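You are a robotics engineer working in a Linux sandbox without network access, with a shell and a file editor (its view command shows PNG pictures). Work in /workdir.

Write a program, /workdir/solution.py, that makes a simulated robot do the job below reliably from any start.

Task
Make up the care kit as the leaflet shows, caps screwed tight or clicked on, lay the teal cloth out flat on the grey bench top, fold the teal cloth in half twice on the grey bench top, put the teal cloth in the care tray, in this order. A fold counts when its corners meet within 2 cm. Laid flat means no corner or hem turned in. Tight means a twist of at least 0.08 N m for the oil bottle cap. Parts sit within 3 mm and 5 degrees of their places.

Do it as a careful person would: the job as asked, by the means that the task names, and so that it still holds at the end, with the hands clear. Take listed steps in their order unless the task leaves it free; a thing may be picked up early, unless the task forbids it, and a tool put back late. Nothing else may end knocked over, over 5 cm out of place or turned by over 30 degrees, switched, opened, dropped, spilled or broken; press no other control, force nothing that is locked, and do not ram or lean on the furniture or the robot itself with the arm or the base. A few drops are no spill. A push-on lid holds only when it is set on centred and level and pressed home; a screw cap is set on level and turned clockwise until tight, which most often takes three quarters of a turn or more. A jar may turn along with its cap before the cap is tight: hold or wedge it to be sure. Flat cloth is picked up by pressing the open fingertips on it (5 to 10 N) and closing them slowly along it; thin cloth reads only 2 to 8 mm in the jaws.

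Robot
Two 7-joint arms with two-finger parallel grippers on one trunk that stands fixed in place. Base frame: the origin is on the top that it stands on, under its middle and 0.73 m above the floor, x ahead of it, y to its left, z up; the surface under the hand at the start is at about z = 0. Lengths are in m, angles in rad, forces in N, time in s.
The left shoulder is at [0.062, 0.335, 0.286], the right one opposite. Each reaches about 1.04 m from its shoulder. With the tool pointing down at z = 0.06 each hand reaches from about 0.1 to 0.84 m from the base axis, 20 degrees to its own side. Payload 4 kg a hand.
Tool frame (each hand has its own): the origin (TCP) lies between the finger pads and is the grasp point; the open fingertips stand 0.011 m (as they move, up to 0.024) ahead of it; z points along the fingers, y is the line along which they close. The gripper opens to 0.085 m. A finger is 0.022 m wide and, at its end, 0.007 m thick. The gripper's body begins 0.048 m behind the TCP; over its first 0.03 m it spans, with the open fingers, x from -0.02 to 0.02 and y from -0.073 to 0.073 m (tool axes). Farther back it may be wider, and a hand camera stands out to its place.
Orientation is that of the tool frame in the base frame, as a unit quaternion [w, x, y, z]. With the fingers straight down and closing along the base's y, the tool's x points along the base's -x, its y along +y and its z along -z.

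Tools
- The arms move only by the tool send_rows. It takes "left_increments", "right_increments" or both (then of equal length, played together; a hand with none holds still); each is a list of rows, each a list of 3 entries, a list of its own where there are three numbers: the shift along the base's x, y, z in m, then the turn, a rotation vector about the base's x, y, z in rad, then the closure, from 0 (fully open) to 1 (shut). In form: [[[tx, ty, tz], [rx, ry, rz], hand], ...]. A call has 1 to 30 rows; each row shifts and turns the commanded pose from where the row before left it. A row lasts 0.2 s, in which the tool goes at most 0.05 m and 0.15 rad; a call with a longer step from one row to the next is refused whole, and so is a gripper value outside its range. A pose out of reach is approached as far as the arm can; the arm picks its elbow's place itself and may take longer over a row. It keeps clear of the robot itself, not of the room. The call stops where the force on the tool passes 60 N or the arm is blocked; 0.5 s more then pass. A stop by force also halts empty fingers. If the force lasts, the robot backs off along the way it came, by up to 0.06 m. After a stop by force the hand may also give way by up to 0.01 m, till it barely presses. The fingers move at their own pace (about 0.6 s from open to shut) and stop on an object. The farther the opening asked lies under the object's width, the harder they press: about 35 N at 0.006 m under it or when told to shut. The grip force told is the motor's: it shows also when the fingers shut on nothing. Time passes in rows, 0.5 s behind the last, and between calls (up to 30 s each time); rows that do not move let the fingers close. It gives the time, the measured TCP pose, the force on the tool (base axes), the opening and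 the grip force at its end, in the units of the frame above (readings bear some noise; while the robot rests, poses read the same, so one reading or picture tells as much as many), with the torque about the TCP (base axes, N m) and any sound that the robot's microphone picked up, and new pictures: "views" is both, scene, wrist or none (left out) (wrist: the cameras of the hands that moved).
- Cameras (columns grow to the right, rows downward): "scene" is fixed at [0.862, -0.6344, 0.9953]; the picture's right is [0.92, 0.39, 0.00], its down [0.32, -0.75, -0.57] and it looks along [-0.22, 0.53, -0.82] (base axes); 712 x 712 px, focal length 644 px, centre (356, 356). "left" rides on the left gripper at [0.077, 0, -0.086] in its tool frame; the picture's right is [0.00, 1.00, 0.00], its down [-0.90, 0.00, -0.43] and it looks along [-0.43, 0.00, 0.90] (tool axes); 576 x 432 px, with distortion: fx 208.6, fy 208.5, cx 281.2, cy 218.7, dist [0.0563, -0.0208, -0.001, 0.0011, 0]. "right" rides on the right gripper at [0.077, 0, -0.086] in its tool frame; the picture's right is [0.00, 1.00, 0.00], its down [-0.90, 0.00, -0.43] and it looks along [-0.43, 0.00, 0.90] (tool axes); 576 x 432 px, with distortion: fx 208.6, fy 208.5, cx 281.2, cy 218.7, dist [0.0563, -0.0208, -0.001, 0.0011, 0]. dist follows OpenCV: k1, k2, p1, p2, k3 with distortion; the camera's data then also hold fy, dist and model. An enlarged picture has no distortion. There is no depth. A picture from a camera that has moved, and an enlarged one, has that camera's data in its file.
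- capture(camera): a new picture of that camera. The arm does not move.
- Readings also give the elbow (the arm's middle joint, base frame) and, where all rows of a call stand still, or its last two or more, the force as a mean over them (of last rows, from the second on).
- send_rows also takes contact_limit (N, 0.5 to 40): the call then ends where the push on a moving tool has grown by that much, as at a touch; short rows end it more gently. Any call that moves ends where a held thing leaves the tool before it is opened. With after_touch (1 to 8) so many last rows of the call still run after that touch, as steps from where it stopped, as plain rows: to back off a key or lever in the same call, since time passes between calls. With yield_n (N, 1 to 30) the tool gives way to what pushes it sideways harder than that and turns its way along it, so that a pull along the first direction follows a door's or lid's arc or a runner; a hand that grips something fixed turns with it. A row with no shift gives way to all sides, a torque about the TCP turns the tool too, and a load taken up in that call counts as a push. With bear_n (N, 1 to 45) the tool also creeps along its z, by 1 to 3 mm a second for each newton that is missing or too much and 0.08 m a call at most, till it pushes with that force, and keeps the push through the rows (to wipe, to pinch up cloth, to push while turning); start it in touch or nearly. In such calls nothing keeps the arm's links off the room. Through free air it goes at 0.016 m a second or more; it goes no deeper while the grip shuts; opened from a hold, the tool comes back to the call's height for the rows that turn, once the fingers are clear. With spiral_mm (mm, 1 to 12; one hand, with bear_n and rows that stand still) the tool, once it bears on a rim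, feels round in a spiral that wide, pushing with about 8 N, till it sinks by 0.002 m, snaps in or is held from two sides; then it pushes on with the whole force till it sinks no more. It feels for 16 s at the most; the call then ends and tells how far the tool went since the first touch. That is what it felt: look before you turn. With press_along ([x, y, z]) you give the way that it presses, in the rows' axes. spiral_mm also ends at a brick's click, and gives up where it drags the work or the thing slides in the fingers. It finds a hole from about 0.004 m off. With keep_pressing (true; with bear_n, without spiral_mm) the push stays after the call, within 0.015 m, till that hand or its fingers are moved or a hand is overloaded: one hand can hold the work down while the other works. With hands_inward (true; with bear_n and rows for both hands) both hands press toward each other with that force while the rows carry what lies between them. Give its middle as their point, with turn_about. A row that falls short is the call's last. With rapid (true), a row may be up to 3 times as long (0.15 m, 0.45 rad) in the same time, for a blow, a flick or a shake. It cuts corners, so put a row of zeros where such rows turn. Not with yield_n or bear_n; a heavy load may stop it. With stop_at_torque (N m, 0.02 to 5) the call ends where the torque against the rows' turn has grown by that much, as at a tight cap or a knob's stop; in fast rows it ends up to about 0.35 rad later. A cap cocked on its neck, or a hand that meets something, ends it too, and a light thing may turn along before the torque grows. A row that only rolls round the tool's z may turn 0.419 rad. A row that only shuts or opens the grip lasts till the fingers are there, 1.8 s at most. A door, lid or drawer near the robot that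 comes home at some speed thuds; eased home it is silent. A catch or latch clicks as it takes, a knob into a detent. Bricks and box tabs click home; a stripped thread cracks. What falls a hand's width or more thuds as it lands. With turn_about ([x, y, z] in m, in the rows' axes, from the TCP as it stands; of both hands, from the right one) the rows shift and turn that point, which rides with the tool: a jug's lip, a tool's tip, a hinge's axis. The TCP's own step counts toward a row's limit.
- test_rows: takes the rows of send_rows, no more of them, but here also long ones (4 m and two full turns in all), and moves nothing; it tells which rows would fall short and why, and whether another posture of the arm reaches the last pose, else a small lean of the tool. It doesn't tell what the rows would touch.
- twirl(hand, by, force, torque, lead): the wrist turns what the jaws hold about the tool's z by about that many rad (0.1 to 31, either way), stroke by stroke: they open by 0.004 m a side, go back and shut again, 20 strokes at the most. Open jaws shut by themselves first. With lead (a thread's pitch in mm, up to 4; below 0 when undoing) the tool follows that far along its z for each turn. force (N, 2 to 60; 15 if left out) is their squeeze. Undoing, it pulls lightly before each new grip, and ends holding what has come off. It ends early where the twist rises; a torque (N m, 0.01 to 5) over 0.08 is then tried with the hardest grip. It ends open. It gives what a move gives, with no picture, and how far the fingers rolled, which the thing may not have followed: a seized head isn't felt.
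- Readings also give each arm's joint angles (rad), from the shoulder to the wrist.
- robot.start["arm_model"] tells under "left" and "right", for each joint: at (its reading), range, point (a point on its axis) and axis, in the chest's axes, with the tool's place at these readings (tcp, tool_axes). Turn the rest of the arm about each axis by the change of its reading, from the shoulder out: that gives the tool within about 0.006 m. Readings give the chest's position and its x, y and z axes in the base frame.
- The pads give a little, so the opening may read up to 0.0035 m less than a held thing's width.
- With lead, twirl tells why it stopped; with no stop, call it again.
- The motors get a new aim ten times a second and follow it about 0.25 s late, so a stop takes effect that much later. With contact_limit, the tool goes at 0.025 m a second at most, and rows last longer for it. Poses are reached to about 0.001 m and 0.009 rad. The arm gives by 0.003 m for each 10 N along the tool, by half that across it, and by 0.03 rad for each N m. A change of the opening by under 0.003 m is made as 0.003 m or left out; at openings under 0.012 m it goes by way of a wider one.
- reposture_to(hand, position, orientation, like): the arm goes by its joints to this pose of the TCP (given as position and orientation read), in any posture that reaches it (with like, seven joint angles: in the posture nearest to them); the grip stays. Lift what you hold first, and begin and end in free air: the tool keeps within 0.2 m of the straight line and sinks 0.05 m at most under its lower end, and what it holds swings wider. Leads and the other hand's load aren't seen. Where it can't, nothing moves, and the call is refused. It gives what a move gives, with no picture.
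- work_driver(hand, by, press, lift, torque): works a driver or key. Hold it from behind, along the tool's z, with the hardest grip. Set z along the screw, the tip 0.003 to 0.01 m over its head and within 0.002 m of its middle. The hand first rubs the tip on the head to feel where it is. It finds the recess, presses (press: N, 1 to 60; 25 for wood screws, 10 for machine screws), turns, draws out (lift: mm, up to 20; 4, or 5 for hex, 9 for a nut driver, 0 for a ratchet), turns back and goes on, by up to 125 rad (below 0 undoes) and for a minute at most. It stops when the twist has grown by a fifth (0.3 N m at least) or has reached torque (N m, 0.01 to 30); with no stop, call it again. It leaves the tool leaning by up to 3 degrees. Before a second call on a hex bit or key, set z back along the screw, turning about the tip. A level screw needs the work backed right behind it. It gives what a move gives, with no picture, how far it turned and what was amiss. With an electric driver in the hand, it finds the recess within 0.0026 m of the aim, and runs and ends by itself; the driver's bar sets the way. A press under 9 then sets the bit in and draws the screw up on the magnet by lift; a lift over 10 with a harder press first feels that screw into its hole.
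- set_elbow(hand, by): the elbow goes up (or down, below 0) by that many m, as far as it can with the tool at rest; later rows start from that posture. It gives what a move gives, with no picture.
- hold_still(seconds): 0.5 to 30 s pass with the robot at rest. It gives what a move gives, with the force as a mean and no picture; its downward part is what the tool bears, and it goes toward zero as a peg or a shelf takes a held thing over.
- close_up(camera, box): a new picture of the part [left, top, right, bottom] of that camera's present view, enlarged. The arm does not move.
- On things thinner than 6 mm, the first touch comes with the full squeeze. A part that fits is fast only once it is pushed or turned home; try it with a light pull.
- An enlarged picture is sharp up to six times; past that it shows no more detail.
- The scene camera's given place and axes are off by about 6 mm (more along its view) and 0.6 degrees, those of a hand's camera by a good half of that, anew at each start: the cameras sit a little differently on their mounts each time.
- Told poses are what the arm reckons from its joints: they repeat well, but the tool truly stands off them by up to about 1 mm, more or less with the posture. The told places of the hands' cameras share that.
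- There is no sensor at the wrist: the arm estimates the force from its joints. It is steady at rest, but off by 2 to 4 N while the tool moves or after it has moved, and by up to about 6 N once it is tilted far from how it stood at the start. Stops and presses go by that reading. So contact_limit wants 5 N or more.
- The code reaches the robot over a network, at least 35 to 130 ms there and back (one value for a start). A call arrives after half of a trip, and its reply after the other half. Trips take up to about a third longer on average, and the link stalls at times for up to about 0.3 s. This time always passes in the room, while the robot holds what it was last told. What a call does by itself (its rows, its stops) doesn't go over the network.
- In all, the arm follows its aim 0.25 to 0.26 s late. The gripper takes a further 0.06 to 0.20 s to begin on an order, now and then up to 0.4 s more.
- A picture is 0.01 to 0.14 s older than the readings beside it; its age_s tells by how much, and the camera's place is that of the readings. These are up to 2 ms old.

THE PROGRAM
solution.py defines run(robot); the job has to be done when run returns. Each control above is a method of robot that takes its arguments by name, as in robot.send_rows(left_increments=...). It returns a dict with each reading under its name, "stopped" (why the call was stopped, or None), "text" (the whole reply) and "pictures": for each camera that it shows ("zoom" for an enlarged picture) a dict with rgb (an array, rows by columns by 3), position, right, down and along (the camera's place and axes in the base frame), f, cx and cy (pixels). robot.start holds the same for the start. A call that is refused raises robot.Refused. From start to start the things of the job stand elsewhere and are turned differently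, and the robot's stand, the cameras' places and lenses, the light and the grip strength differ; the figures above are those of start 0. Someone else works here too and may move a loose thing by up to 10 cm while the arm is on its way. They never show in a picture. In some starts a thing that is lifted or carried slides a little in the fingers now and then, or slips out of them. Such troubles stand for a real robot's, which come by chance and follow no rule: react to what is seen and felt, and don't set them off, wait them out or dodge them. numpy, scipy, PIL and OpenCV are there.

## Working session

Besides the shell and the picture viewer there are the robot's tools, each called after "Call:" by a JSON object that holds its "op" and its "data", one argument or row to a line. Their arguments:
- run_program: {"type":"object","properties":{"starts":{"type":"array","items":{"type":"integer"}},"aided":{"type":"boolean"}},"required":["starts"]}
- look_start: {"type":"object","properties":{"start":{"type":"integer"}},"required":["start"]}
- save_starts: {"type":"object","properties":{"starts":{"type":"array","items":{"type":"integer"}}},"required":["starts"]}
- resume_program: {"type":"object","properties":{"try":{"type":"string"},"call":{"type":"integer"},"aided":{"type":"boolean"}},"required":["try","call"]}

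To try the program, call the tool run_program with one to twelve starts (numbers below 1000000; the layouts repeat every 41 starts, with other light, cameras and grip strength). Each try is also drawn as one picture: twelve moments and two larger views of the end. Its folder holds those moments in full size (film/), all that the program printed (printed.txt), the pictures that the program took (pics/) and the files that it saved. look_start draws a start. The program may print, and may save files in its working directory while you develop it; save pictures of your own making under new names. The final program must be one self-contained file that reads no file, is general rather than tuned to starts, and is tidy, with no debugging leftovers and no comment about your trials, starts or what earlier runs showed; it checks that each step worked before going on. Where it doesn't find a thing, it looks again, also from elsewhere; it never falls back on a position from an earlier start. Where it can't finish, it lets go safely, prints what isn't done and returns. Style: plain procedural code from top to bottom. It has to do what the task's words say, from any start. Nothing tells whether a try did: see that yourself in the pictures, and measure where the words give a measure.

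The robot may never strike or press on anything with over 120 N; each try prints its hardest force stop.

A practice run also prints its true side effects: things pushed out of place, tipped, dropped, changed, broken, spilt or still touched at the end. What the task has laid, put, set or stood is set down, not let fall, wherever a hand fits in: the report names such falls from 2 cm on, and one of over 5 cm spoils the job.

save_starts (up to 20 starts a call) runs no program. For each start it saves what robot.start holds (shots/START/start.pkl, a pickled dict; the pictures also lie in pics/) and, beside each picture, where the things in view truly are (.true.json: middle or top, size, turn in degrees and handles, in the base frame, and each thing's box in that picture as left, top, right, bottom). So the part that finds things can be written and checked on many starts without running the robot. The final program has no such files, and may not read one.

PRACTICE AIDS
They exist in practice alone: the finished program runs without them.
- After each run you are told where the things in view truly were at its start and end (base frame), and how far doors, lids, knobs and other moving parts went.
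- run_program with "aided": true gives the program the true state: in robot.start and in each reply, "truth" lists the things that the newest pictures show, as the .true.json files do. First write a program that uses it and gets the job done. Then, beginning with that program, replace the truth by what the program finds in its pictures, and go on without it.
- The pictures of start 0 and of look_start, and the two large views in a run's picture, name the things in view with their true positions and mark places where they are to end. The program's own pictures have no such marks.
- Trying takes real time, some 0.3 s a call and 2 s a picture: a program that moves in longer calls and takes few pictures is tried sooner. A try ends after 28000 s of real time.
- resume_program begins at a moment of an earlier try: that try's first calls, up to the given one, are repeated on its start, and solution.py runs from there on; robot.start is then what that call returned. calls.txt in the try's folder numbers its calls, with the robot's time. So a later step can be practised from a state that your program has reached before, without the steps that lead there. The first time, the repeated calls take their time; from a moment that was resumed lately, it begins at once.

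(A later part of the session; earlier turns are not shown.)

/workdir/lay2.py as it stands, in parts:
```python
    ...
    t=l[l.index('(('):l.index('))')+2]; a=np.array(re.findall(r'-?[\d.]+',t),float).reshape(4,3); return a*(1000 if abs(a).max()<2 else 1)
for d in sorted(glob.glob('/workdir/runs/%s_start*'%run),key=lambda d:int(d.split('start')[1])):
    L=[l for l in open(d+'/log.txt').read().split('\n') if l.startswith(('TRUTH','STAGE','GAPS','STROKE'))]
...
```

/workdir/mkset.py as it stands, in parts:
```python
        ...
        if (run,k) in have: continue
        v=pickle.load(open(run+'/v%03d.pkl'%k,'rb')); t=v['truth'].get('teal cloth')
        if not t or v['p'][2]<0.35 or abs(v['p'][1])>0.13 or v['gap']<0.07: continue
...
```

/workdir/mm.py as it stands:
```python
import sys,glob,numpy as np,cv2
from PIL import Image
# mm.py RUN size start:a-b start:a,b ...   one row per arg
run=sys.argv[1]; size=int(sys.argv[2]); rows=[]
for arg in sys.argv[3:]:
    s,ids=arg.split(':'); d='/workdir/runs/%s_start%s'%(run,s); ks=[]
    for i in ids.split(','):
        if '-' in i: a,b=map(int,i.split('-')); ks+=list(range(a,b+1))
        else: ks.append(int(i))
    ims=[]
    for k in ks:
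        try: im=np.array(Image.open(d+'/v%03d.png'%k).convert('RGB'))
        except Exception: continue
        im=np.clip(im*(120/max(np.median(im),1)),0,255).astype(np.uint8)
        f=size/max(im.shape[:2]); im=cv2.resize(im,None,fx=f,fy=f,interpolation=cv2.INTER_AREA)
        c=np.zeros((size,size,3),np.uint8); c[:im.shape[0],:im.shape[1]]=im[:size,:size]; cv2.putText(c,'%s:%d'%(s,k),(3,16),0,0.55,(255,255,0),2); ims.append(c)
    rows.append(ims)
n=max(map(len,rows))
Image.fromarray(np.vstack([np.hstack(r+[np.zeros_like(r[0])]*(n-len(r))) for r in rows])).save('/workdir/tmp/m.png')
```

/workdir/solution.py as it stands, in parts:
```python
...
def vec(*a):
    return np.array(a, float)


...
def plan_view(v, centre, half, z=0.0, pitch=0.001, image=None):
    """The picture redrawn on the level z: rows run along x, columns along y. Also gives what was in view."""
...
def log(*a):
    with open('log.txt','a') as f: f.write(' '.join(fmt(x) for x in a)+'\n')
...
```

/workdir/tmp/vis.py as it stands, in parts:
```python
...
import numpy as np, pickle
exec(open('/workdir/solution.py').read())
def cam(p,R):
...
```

View /workdir/tmp/m.png

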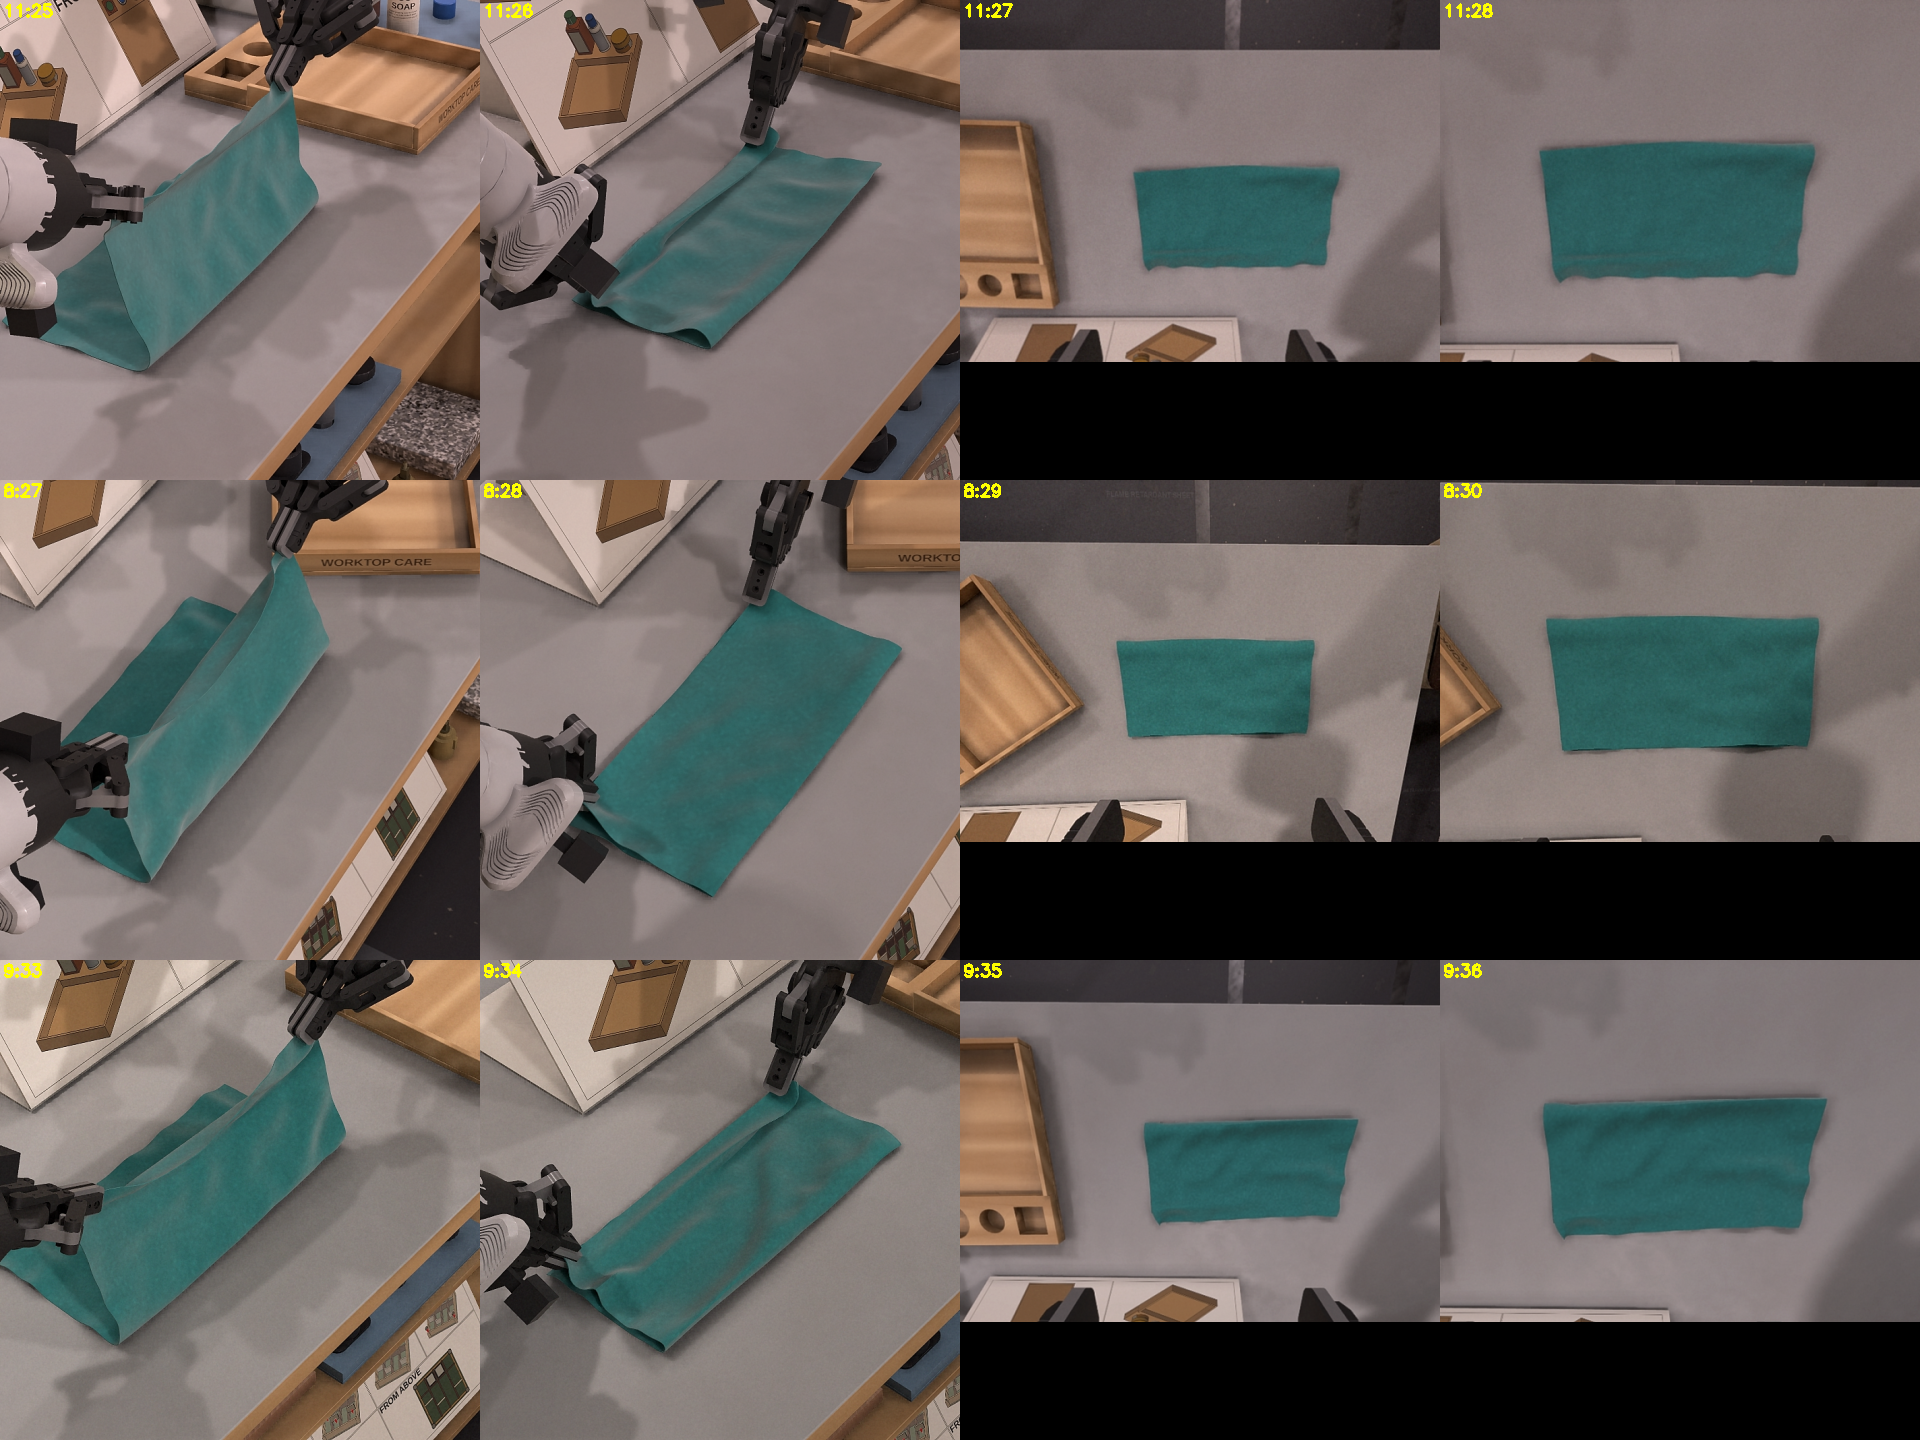

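```bash
cd /workdir && cat sheet.py | head -30; for s in 0 2 3 8 9 15; do grep -E "STAGE (hang|laid)" runs/035_start$s/log.txt | tail -2 | cut -c1-20 | tr '\n' ' '; grep -n -A1 "TRUTH [0-9]* end " runs/035_start$s/log.txt | grep snap; done
```

```text
import glob,sys,numpy as np,cv2
from PIL import Image
# sheet.py RUN size n start:a-b ...
run,size,n=sys.argv[1],int(sys.argv[2]),int(sys.argv[3]); rows=[]
for arg in sys.argv[4:]:
    s,r=arg.split(':'); a,b=map(int,r.split('-'))
    fs=sorted(glob.glob('/workdir/runs/%s_start%s/d*_plan.png'%(run,s)))[a:b]
    ims=[cv2.resize(np.array(Image.open(f)),(size,size*440//480),interpolation=cv2.INTER_AREA) for f in fs]
    while len(ims)%n: ims.append(np.zeros_like(ims[0]))
    rows+=[np.hstack(ims[i:i+n]) for i in range(0,len(ims),n)]
Image.fromarray(np.vstack(rows)).save('/workdir/tmp/m.png')
STAGE hang 44 ((498  STAGE laid 45 ((636  262-  snap 47 left
STAGE hang 44 ((491  STAGE laid 45 ((630  262-  snap 47 left
STAGE hang 46 ((653  STAGE laid 47 ((434  205-  snap 39 left
STAGE hang 42 ((476  STAGE laid 43 ((547  266-  snap 45 left
STAGE hang 50 ((515  STAGE laid 51 ((668  313-  snap 53 left
STAGE hang 56 ((505  STAGE laid 57 ((663  365-  snap 59 left
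```

```bash
cd /workdir && python3 mm.py 035 400 0:44,45,47 2:44,45,47 9:50,51,53 15:56,57,59 && cp tmp/m.png tmp/m1.png && python3 sheet.py 035 240 8 13:3-27 19:5-21 25:3-19
```

```text
(no output)
```

View /workdir/tmp/m1.png

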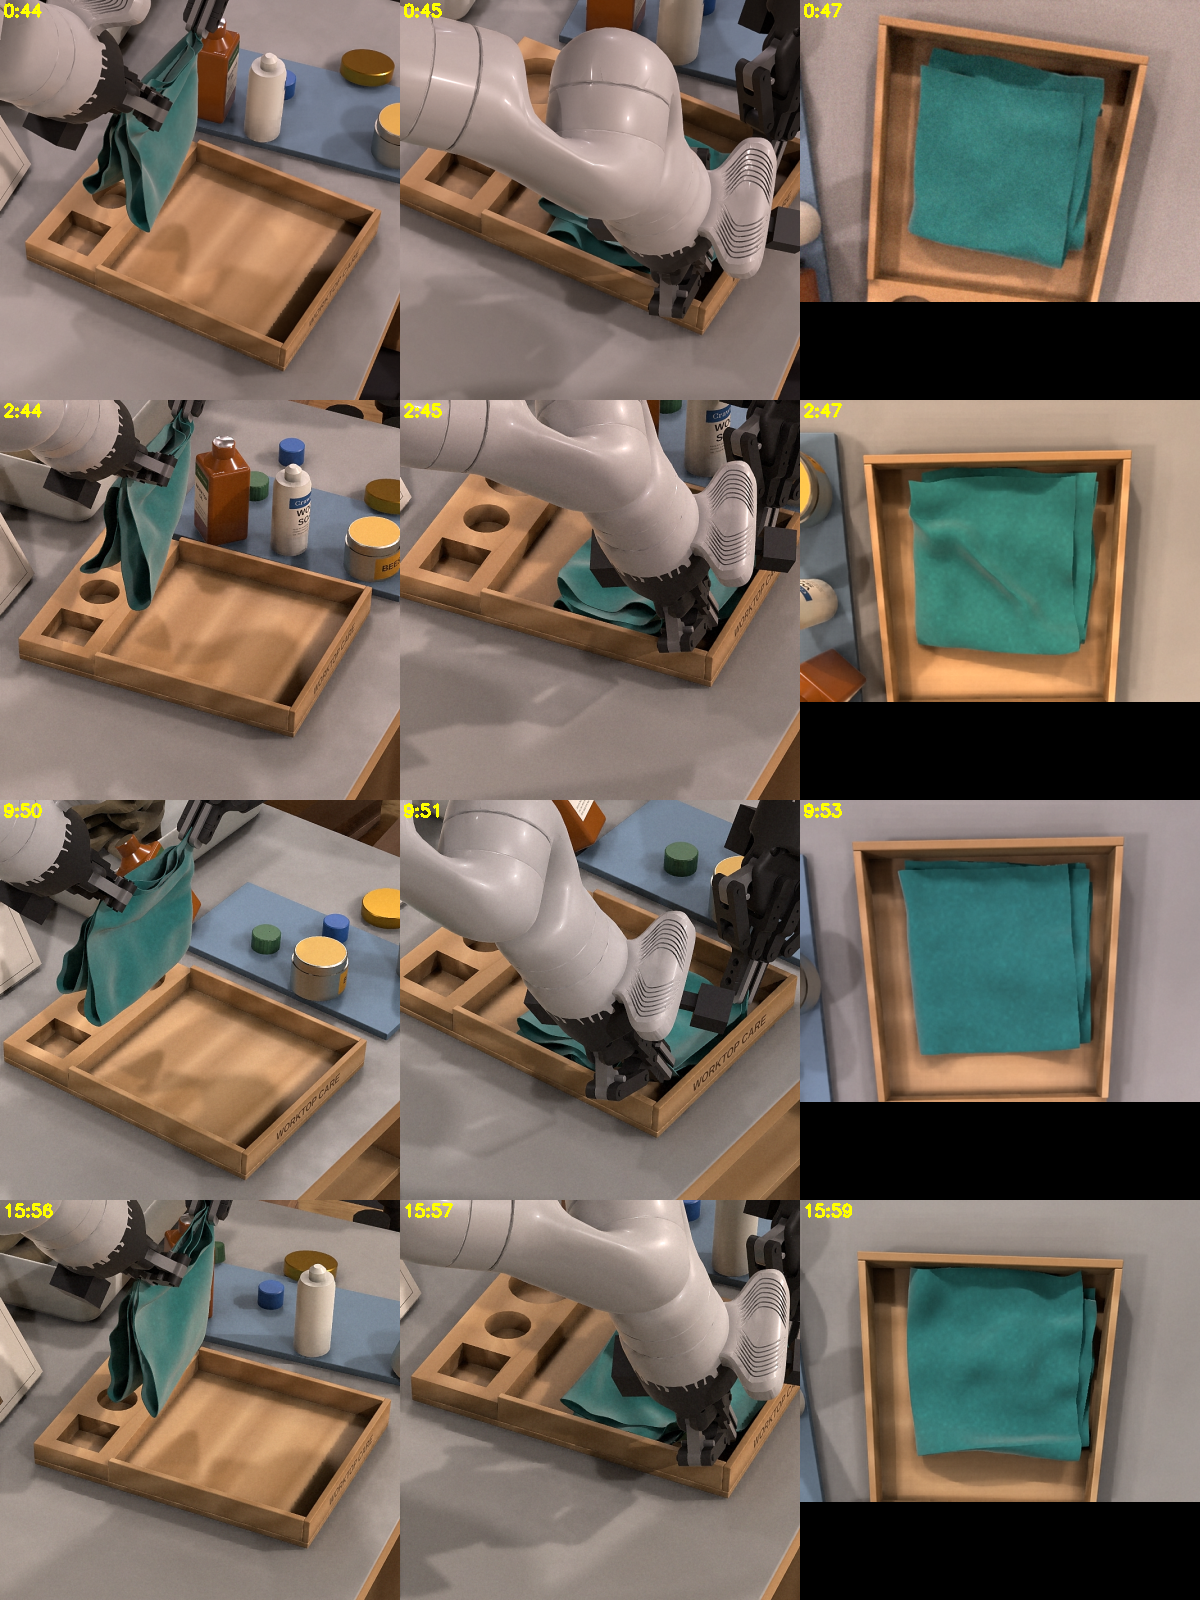

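View /workdir/tmp/m.png

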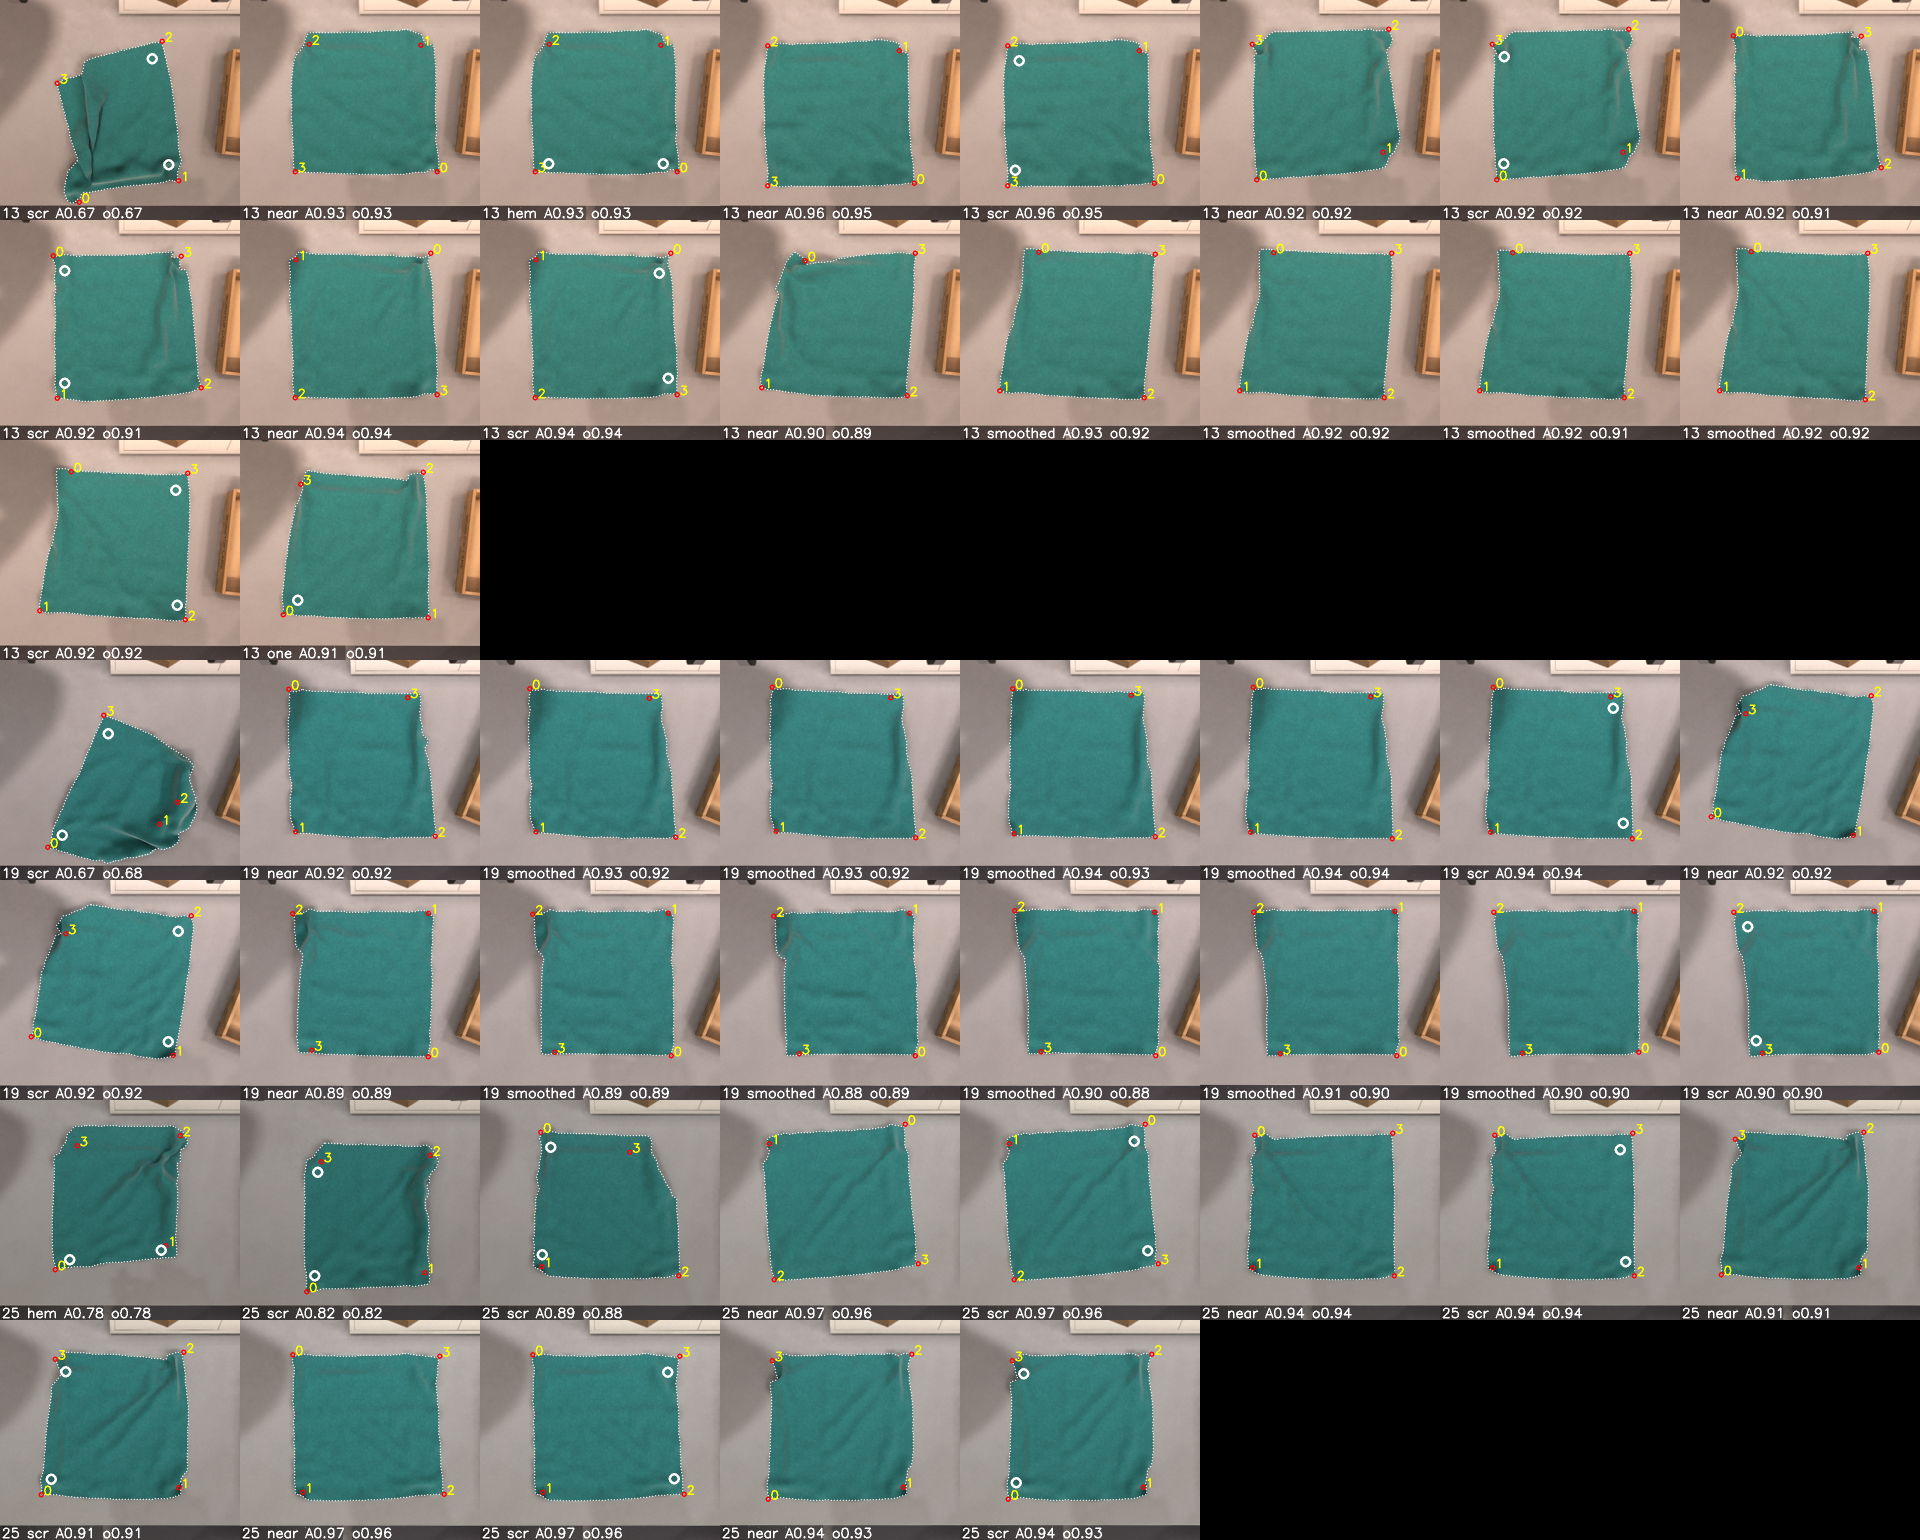

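```bash
cd /workdir && cat > foldline.py <<'EOF'
import sys,re,pickle,glob,numpy as np,cv2
from PIL import Image
exec(open('/workdir/solution.py').read())
run=sys.argv[1]
def load(d,k):
    v=pickle.load(open(d+'/v%03d.pkl'%k,'rb')); v['rgb']=np.array(Image.open(d+'/v%03d.png'%k).convert('RGB')); return v
def teal(v):
    im=v['rgb'].astype(np.float32)+1
    return ((im[...,1]/im[...,0]>1.45)&(im[...,2]/im[...,0]>1.3)&(im[...,1]>35)).astype(np.float32)
def far_x(v,ys,z=.004):
    c=vec(.6,np.mean(ys),0); m,_=plan_view(v,c,.2,z,image=teal(v)); m=cv2.morphologyEx((m>.5).astype(np.uint8),cv2.MORPH_OPEN,np.ones((3,3),np.uint8))
    out=[]
    for y in ys:
        col=m[:,int((y-c[1]+.2)*1000)]; k=np.flatnonzero(col); out.append((k.max()+1)*.001-.2+c[0] if len(k) else np.nan)
    return np.array(out)
def edge_x(v,y):
    c=vec(.739,y,0); im,_=plan_view(v,c,.04,0); p=im.astype(float).mean(1); s=p[:,0]/p[:,2]; k=np.argmax(np.diff(s)>0.6*np.diff(s).max()); return .739-.04+(k+1)*.001
for d in sorted(glob.glob('/workdir/runs/%s_start*'%run),key=lambda d:int(d.split('start')[1])):
    L=open(d+'/log.txt').read().split('\n')
    for i,l in enumerate(L):
        if l.startswith('NEAR'):
            near=np.array(eval(l[5:l.index(']]')+2])); ys=np.linspace(near[0,1]-.025,near[1,1]+.015,3); row=[]
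            for m in L[i:]:
                if m.startswith('STAGE'):
                    v=load(d,int(m.split()[2])); off=.739-edge_x(v,ys[1]); row.append((m.split()[1],np.round(1000*(far_x(v,ys)+off-np.linspace(*near[:,0],3))).astype(int).tolist()))
                    last=int(m.split()[2])
                if m.startswith('TRUTH'):
                    v=load(d,last+1); row.append(('end',np.round(1000*(far_x(v,ys)-np.linspace(*near[:,0],3))).astype(int).tolist()))
                    C=np.array(eval(m[m.index('(('):].replace(') (','),(').replace(' ',','))); tag=m.split()[2]
                    break
            # which corners were moved
            st=[m for m in L[i:] if m.startswith('STAGE hang')][0]; H=np.array(eval(st[st.index('(('):st.index('))')+2].replace(') (','),(').replace(' ',',')))
            top=np.flatnonzero(H[:,2]>45); bot=np.flatnonzero(H[:,2]<=45)
            if tag=='fold1' and len(top)==2:
                top=top[np.argsort(-H[top,1])]; bot=bot[np.argsort(-H[bot,1])]; e=np.round(1000*(C[top]-C[bot])).astype(int).tolist(); drag=np.round(1000*C[bot,0]-H[bot,0]).astype(int).tolist()
            else: e=np.round(1000*(C[top].mean(0)-C[bot].mean(0))).astype(int).tolist(); drag=np.round(1000*C[bot,0]-H[bot,0]).astype(int).tolist()
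            print(d.split('start')[1],tag,*['%s %s'%r for r in row],'top-bot',e,'drag',drag)
EOF
python3 foldline.py 035
```

```text
0 fold1 hang [127, 143, 131] laid [174, 176, 173] end [131, 135, 130] top-bot [[-8, -5, 3], [-13, -2, 0]] drag [-1, 0]
0 fold2 hang [127, -9223372036854775808, 134] laid [185, 185, 159] end [144, 144, 138] top-bot [8, -5, 4] drag [-1, -1]
1 fold1 hang [129, 143, 57] end [134, 144, 154] top-bot [[-9, -8, 10], [31, -13, 5]] drag [0, -1]
1 fold2 hang [142, 110, -9223372036854775808] laid [146, 134, 77] end [149, 136, 125] top-bot [3, 53, 6] drag [-3, 0]
2 fold1 hang [138, 145, -9223372036854775808] laid [153, 155, -9223372036854775808] end [132, 134, 135] top-bot [[-13, 4, 3], [-9, 0, 1]] drag [-1, 0]
2 fold2 hang [99, 138, -9223372036854775808] laid [172, 169, -9223372036854775808] end [147, 144, 137] top-bot [6, -8, 2] drag [-7, -10]
3 fold1 hang [-9223372036854775808, 82, -5] laid [175, -9223372036854775808, 60] end [145, 146, 143] top-bot [[1, -10, 3], [11, -5, 6]] drag [-1, 0]
3 fold2 hang [-18, 94, 74] laid [162, 156, 158] end [137, 142, 145] top-bot [-7, -5, 3] drag [0, -1]
7 fold1 hang [130, 143, 132] laid [176, 175, 171] end [127, 129, 129] top-bot [[-15, -13, 2], [0, 1, 11]] drag [1, -2]
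7 fold2 hang [142, 142, 130] laid [178, 180, 174] end [137, 141, 137] top-bot [6, -5, 4] drag [7, 13]
8 fold1 hang [139, 139, 141] laid [183, 184, 180] end [143, 145, 141] top-bot [[0, -4, 4], [-1, 1, 2]] drag [0, 0]
8 fold2 hang [113, 131, 138] laid [170, 169, 167] end [130, 130, 129] top-bot [-10, 3, 10] drag [0, -1]
9 fold1 hang [138, 145, 134] laid [128, 130, 130] end [129, 132, 134] top-bot [[-17, -14, 12], [-5, 3, 5]] drag [-2, -1]
9 fold2 hang [128, 135, 131] laid [133, 135, 129] end [138, 128, -9223372036854775808] top-bot [3, -5, 5] drag [-19, -27]
11 fold1 hang [134, 141, 128] laid [54, 164, 162] end [128, 134, 128] top-bot [[-23, -8, 5], [-18, -8, -1]] drag [-2, -2]
11 fold2 hang [127, 137, 111] laid [167, 165, 146] end [142, 141, 125] top-bot [4, -4, 2] drag [0, -1]
15 fold1 hang [133, 139, -9223372036854775808] laid [185, 187, -9223372036854775808] end [141, 144, 144] top-bot [[-4, -5, -2], [16, -1, 0]] drag [-1, -1]
15 fold2 hang [107, 124, -9223372036854775808] laid [191, 187, -9223372036854775808] end [148, 147, 145] top-bot [0, 3, 8] drag [-2, -1]/workdir/foldline.py:17: RuntimeWarning: invalid value encountered in divide
  c=vec(.739,y,0); im,_=plan_view(v,c,.04,0); p=im.astype(float).mean(1); s=p[:,0]/p[:,2]; k=np.argmax(np.diff(s)>0.6*np.diff(s).max()); return .739-.04+(k+1)*.001
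/workdir/foldline.py:25: RuntimeWarning: invalid value encountered in cast
  v=load(d,int(m.split()[2])); off=.739-edge_x(v,ys[1]); row.append((m.split()[1],np.round(1000*(far_x(v,ys)+off-np.linspace(*near[:,0],3))).astype(int).tolist()))
/workdir/foldline.py:28: RuntimeWarning: invalid value encountered in cast
  v=load(d,last+1); row.append(('end',np.round(1000*(far_x(v,ys)-np.linspace(*near[:,0],3))).astype(int).tolist()))
```

```bash
cd /workdir && cat > clampstat.py <<'EOF'
import sys,re,glob,numpy as np
def tup(s): return np.array(eval(s[s.index('(('):s.index('))')+2].replace(') (','),(').replace(' ',',')))
for run in sys.argv[1:]:
  for d in sorted(glob.glob('/workdir/runs/%s_start*'%run),key=lambda d:int(d.split('start')[1])):
    L=open(d+'/log.txt').read().split('\n'); last=None
    for i,l in enumerate(L):
        if l.startswith('TRUTH'): last=l
        if l.startswith('CLAMP'):
            pts=1000*np.array(eval(l[6:l.index(']]')+2])); B=1000*tup(last)
            st=[m for m in L[i:] if m.startswith('STAGE clamped')][0]; C=tup(st); g=[m for m in L[i:] if m.startswith('GAPS')][0].split(')')[0][6:]
            out=[]
            for k in np.argsort(-B[:,1]):
                if B[k,0]>720:
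                    p=pts[0] if B[k,1]>pts[:,1].mean() else pts[1]
                    out.append('%s b(%d %d %d) c(%d %d %d)'%('L' if p is pts[0] or B[k,1]>pts[:,1].mean() else 'R',B[k,0]-739,B[k,1]-p[1],B[k,2],C[k,0]-p[0],C[k,1]-p[1],C[k,2]))
            print(run,d.split('start')[1],last.split()[2],g,' | '.join(out))
EOF
python3 clampstat.py 034 035 | sort -k3,3 -s
```

```text
034 1 slid1 0.0016 0.0016 L b(17 17 -4) c(9 4 13) | R b(18 -19 -10) c(1 -16 21)
034 2 slid1 0.0017 0.0017 L b(9 12 -10) c(-3 1 4) | R b(18 -20 -4) c(-1 -16 18)
034 7 slid1 0.0015 0.0015 L b(15 17 -1) c(1 9 19) | R b(19 -21 3) c(-4 -17 20)
034 8 slid1 0.0016 0.0016 L b(16 16 0) c(-1 11 17) | R b(22 -22 -4) c(4 -14 21)
034 11 slid1 0.0017 0.0017 L b(14 20 -2) c(-1 11 19) | R b(18 -18 -5) c(0 -11 16)
034 13 slid1 0.0016 0.0016 L b(13 19 3) c(-2 11 21) | R b(18 -21 0) c(0 -16 18)
034 19 slid1 0.0016 0.0016 L b(13 19 -6) c(-4 17 27) | R b(18 -15 -15) c(3 -6 12)
035 0 slid1 0.0014 0.0014 L b(15 17 -6) c(0 10 17) | R b(20 -22 0) c(1 -14 20)
035 1 slid1 0.0084 0.0016 L b(14 20 -5) c(0 8 13) | R b(21 -18 -13) c(2 -14 21)
035 2 slid1 0.0017 0.0017 L b(16 19 -6) c(0 13 22) | R b(19 -21 -11) c(2 -15 24)
035 3 slid1 0.0016 0.0016 L b(12 18 -2) c(1 7 16) | R b(16 -22 1) c(-7 -18 18)
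035 7 slid1 0.0015 0.0015 L b(16 17 -2) c(5 4 14) | R b(10 -18 -14) c(-12 -11 9)
035 8 slid1 0.0016 0.0016 L b(17 13 -6) c(1 7 17) | R b(21 -21 -4) c(2 -15 20)
035 9 slid1 0.0019 0.0016 L b(11 19 -12) c(1 -2 4) | R b(18 -18 -1) c(-3 -12 18)
035 11 slid1 0.0017 0.0017 L b(15 18 -5) c(4 7 24) | R b(17 -19 -3) c(-5 -17 20)
035 15 slid1 0.0015 0.0015 L b(13 21 -2) c(3 4 12) | R b(14 -10 18) c(-5 -14 16)
034 2 slid2 0.0021 0.0021 R b(20 -7 -7) c(3 -4 9) | R b(18 -22 2) c(-3 -17 21)
034 8 slid2 0.0096 0.0016 R b(13 -8 -1) c(-4 -3 10) | R b(20 -22 1) c(-4 -18 24)
034 11 slid2 0.0025 0.002 R b(16 -17 1) c(-4 -12 15) | R b(19 -20 1) c(-5 -18 21)
034 13 slid2 0.0019 0.0019 R b(24 -5 -3) c(6 -2 12) | R b(20 -20 0) c(0 -15 23)
034 19 slid2 0.0096 0.0019 R b(20 -20 0) c(0 -11 19) | R b(12 -22 4) c(-8 -16 21)
035 0 slid2 0.0022 0.0022 R b(17 -8 -5) c(0 -3 12) | R b(22 -22 2) c(1 -16 25)
035 1 slid2 0.0024 0.0016 R b(33 8 -14) c(24 27 -16) | R b(24 -23 -10) c(9 -12 19)
035 2 slid2 0.0021 0.0021 R b(20 -11 -4) c(2 -5 12) | R b(21 -20 -3) c(1 -15 22)
035 3 slid2 0.0016 0.002 R b(20 -11 -3) c(1 -16 18) | R b(15 -19 -5) c(-4 -18 17)
035 7 slid2 0.0015 0.0015 R b(8 -12 4) c(-9 -9 14) | R b(8 -12 12) c(-11 -10 15)
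035 8 slid2 0.0019 0.0019 R b(20 -19 -10) c(3 -12 22) | R b(21 -20 -4) c(2 -16 25)
035 9 slid2 0.0019 0.0019 R b(23 -12 -7) c(5 -7 16) | R b(22 -19 -1) c(2 -15 23)
035 11 slid2 0.002 0.0017 R b(14 -1 -2) c(-2 -1 4) | R b(20 -20 -4) c(2 -16 20)
035 15 slid2 0.0024 0.002 R b(22 0 -12) c(9 0 11) | R b(20 -14 -15) c(5 -7 17)
034 8 slid4 0.0056 0.0024 R b(24 -3 -13) c(11 0 13) | R b(12 -12 7) c(-6 -11 19) | R b(1 -20 1) c(-9 -23 0) | R b(27 -21 -11) c(9 -13 26)
034 13 slid4 0.0032 0.0024 R b(2 -11 0) c(-10 -16 1) | R b(14 -17 -4) c(-4 -13 20) | R b(20 -19 1) c(-1 -17 26) | R b(9 -20 7) c(-10 -17 24)
035 0 slid4 0.0025 0.0029 R b(14 -3 4) c(-2 -2 15) | R b(20 -15 -1) c(1 -9 21) | R b(27 -15 0) c(8 -10 25) | R b(10 -20 0) c(-11 -13 21)
035 1 slid4 0.0027 0.0016 R b(22 -7 20) c(5 -11 18) | R b(6 -7 9) c(-11 -7 10) | R b(-9 -16 8) c(-26 -21 11)
035 2 slid4 0.0036 0.0027 R b(22 -7 5) c(2 -7 20) | R b(10 -17 1) c(-10 -13 20) | R b(26 -18 -3) c(6 -14 27) | R b(19 -21 0) c(-2 -16 26)
035 3 slid4 0.0112 0.0032 R b(22 0 -4) c(7 0 10) | R b(29 -3 2) c(13 -5 18) | R b(20 -9 -8) c(5 -4 13) | R b(25 -21 -1) c(7 -16 26)
035 7 slid4 0.0019 0.0019 R b(11 1 -8) c(-4 -4 -10) | R b(11 0 5) c(-4 -3 11) | R b(5 -10 -3) c(-13 -7 12) | R b(-10 -15 1) c(-26 -17 0)
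035 8 slid4 0.0029 0.0032 R b(24 -8 -13) c(13 -3 11) | R b(23 -12 -16) c(10 -5 11) | R b(30 -16 4) c(14 -11 20) | R b(27 -24 7) c(13 -17 26)
035 9 slid4 0.0061 0.0029 R b(25 -3 1) c(7 -5 18) | R b(28 -12 -1) c(8 -9 20) | R b(25 -16 1) c(3 -13 24) | R b(10 -20 -2) c(-9 -14 20)
035 11 slid4 0.0025 0.0025 R b(24 1 -1) c(7 0 12) | R b(22 -8 -25) c(13 4 8) | R b(6 -17 0) c(-10 -19 1) | R b(28 -17 -8) c(9 -13 24)
035 15 slid4 0.0108 0.0033 R b(24 -11 6) c(7 -7 22) | R b(18 -14 -2) c(0 -10 21) | R b(15 -17 -1) c(-3 -10 19) | R b(5 -18 9) c(-13 -15 23)
```

```bash
cd /workdir && grep -h "^ELBOW" runs/035_start*/log.txt | cut -c1-100; cat tmp/el3.py | head -60; cat mockf.py
```

```text
ELBOW [0.4629, 0.3482, 0.406] [0.3, -0.8, -0.4] [-2.9, -1.2, -1.8]
ELBOW [0.46, 0.3069, 0.4161] [1.8, -0.5, 0.0] [-3.1, -0.2, -1.3]
ELBOW [0.4631, 0.335, 0.408] [1.5, 0.4, -0.2] [-4.8, 0.1, -0.1]
ELBOW [0.463, 0.3191, 0.4081] [2.0, -2.9, -0.6] [-1.1, 0.9, -0.6]
ELBOW [0.4589, 0.298, 0.416] [2.3, -0.7, -2.6] [-1.8, -0.5, -0.2]
ELBOW [0.4619, 0.311, 0.4101] [2.9, -2.6, -1.4] [-0.7, -0.4, -0.1]
ELBOW [0.4588, 0.295, 0.4161] [1.0, -0.8, 1.7] [0.4, -0.4, 3.2]
ELBOW [0.46, 0.324, 0.4159] [0.2, -3.1, 0.7] [-0.1, -0.1, 2.7]
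ELBOW [0.459, 0.302, 0.4161] [0.7, -2.2, 1.9] [-1.1, -0.5, 1.6]
ELBOW [0.46, 0.31, 0.414] [-1.6, 0.5, 0.6] [-0.1, -1.2, 1.1]
ELBOW [0.4621, 0.3317, 0.411] [0.3, 0.0, 1.1] [0.7, 2.0, 1.5]
ELBOW [0.4591, 0.3009, 0.4171] [-0.4, -1.6, 0.0] [-1.0, 0.2, 0.9]
ELBOW [0.461, 0.3208, 0.4121] [0.9, -0.2, -0.9] [-0.8, 0.2, 2.5]
ELBOW [0.4609, 0.3271, 0.4129] [1.2, 0.0, -0.3] [0.0, -0.7, 1.5]
ELBOW [0.4631, 0.3313, 0.4089] [0.8, 0.7, -0.9] [0.7, 0.8, 1.7]
ELBOW [0.4602, 0.3079, 0.4139] [-1.3, 1.9, -0.2] [-2.6, 0.2, 1.3]
ELBOW [0.4612, 0.3252, 0.4121] [-3.6, 2.6, 0.0] [-1.8, -1.4, 1.5]
ELBOW [0.4581, 0.297, 0.418] [-1.2, 1.1, -1.4] [-2.4, 1.6, 1.7]
ELBOW [0.459, 0.2951, 0.416] [-0.2, 2.0, -0.6] [1.3, 0.5, 1.6]
ELBOW [0.462, 0.3231, 0.411] [-0.9, 1.9, -1.0] [1.4, 0.5, 1.3]
ELBOW [0.4609, 0.3221, 0.4139] [-1.1, 1.2, -1.2] [1.8, 0.9, 2.0]
ELBOW [0.4598, 0.285, 0.409] [-2.7, -1.5, 0.4] [4.1, -1.5, 2.5]
ELBOW [0.4609, 0.3061, 0.41] [-3.2, 0.6, -0.1] [3.3, -2.0, -1.7]
ELBOW [0.456, 0.2679, 0.4121] [-2.0, 0.1, 0.1] [4.3, -1.3, 1.3]
ELBOW [0.4588, 0.2949, 0.4158] [0.3, -0.2, 2.0] [-0.9, 2.9, 5.5]
ELBOW [0.4591, 0.2989, 0.415] [1.0, 0.5, 2.2] [-0.9, 0.9, 4.6]
ELBOW [0.463, 0.3242, 0.4079] [0.8, 0.9, 2.0] [-1.3, 0.8, 4.6]
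exec(open('/workdir/tmp/el.py').read().split("print('032_3'")[0])
for ys,rolls in (((.04,-.211),ROLLS),((.04,-.064),ROLLS),((.0,-.251),ROLLS),((0,-.104),0)):
    pts=np.column_stack([EDGE+T['x'],ys,(.003,.003)])
    b,s,o=scooping(pts,rolls)
    for h in HANDS:
        print(h,ys,'edge',[round(1000*clear(*l[h],E=.7375),1) for l in b[2:]+s+o[:1]],'span',[round(arm_span(h,*l[h][:2]),3) for l in (b[2],s[0],s[-1])],'ax',[round(l[h][1][0,2],2) for l in (b[2],s[0],s[2],s[-1])],'leaf',min(round(elbow(*l[h][:2])[2],4) for l in b+s) if h=='left' else '')
    # hand-hand
    L=points_of('left',b[2:]+s); R0=points_of('right',s[-1:]); R=points_of('right',b[2:]+s); L0=points_of('left',b[2:])
    print(' apart',np.linalg.norm(L.reshape(-1,1,3)-R0.reshape(-1,3),axis=2).min().round(4),np.linalg.norm(R.reshape(-1,1,3)-L0.reshape(-1,3),axis=2).min().round(4))
    ov,out=folding(pts,pts*(0,1,0)+(.468,0,.013))
    print(' fold leaf',[round(elbow(*l['left'][:2])[2],3) for l in ov],'ax',[round(l['left'][1][0,2],2) for l in ov],[round(l['right'][1][0,2],2) for l in ov])
import sys,os,glob,numpy as np,time
from mock import *
Mock.set_elbow=lambda s,**o: dict(s.r)
src=open('/workdir/solution.py').read()
os.makedirs('tmp/mock',exist_ok=True); os.system('rm -f tmp/mock/*'); os.chdir('tmp/mock')
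G={}; exec(compile(src,'solution.py','exec'),G)
S=G['S']; vec=G['vec']
pics=[f for f in sorted(glob.glob('/workdir/runs/026_start7/v*.pkl')) if pickle.load(open(f,'rb'))['camera']!='scene'][7:]
robot=Mock(9,pics); G['dev_begin'](robot)
S['tray']=(vec(float(sys.argv[2]),float(sys.argv[3]),0),G['rot'](vec(0,0,float(sys.argv[1]))))
S['things']={n:G['seat_of'](n) for n in G['NAMES']}
S['left']['white']=np.array([120,120,120.]); S['trailing']=G['EY']
v=G['snap']('left',vec(.5,0,0),.3,0.0); G['set_white']([v]); robot.k=0
S['sid']=7
for a in sys.argv[4:]: k,x=a.split('='); G['T'][k]=float(x)
t=time.time()
def rect(c,a,b,yaw):
    K=[c+G['rot'](vec(0,0,yaw))@vec(x*a/2,y*b/2,0) for x,y in((1,1),(-1,1),(-1,-1),(1,-1))]
    return np.vstack([np.linspace(p,q,int(np.linalg.norm(q-p)*1000),endpoint=False) for p,q in zip(K,K[1:]+K[:1])])
m=G['free_middle'](); EX,EY,EZ=np.eye(3); y=G['left_limit'](); print('left limit',y,'middle',m,time.time()-t)
G['TRUTH'].setdefault('teal cloth',dict(own_corners=[[.77,0,-.01]]*4,lies_open=1,top_z=0))
seq=[rect(vec(.61,y-.147,0),.293,.293,.01),rect(vec(.54,y-.147,0),.148,.293,.02),rect(vec(.546,y-.074,0),.293,.148,.02),rect(vec(.611,y-.074,0),.293,.148,.02),rect(vec(.54,y-.074,0),.148,.148,.02),rect(vec(.686,y-.074,0),.148,.148,.02),rect(vec(.58,.29,0),.148,.148,.02)]
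look=G['look_at_cloth']
def fake(*a):
    look(); return seq.pop(0)
G['look_at_cloth']=fake
G['chain'](rect(m,.293,.293,0.05)); print(time.time()-t)
os.system('grep -E "^(SLIDE|CLAMP|FOLD |STOW|WAYSIN)" log.txt | cut -c1-300')
```

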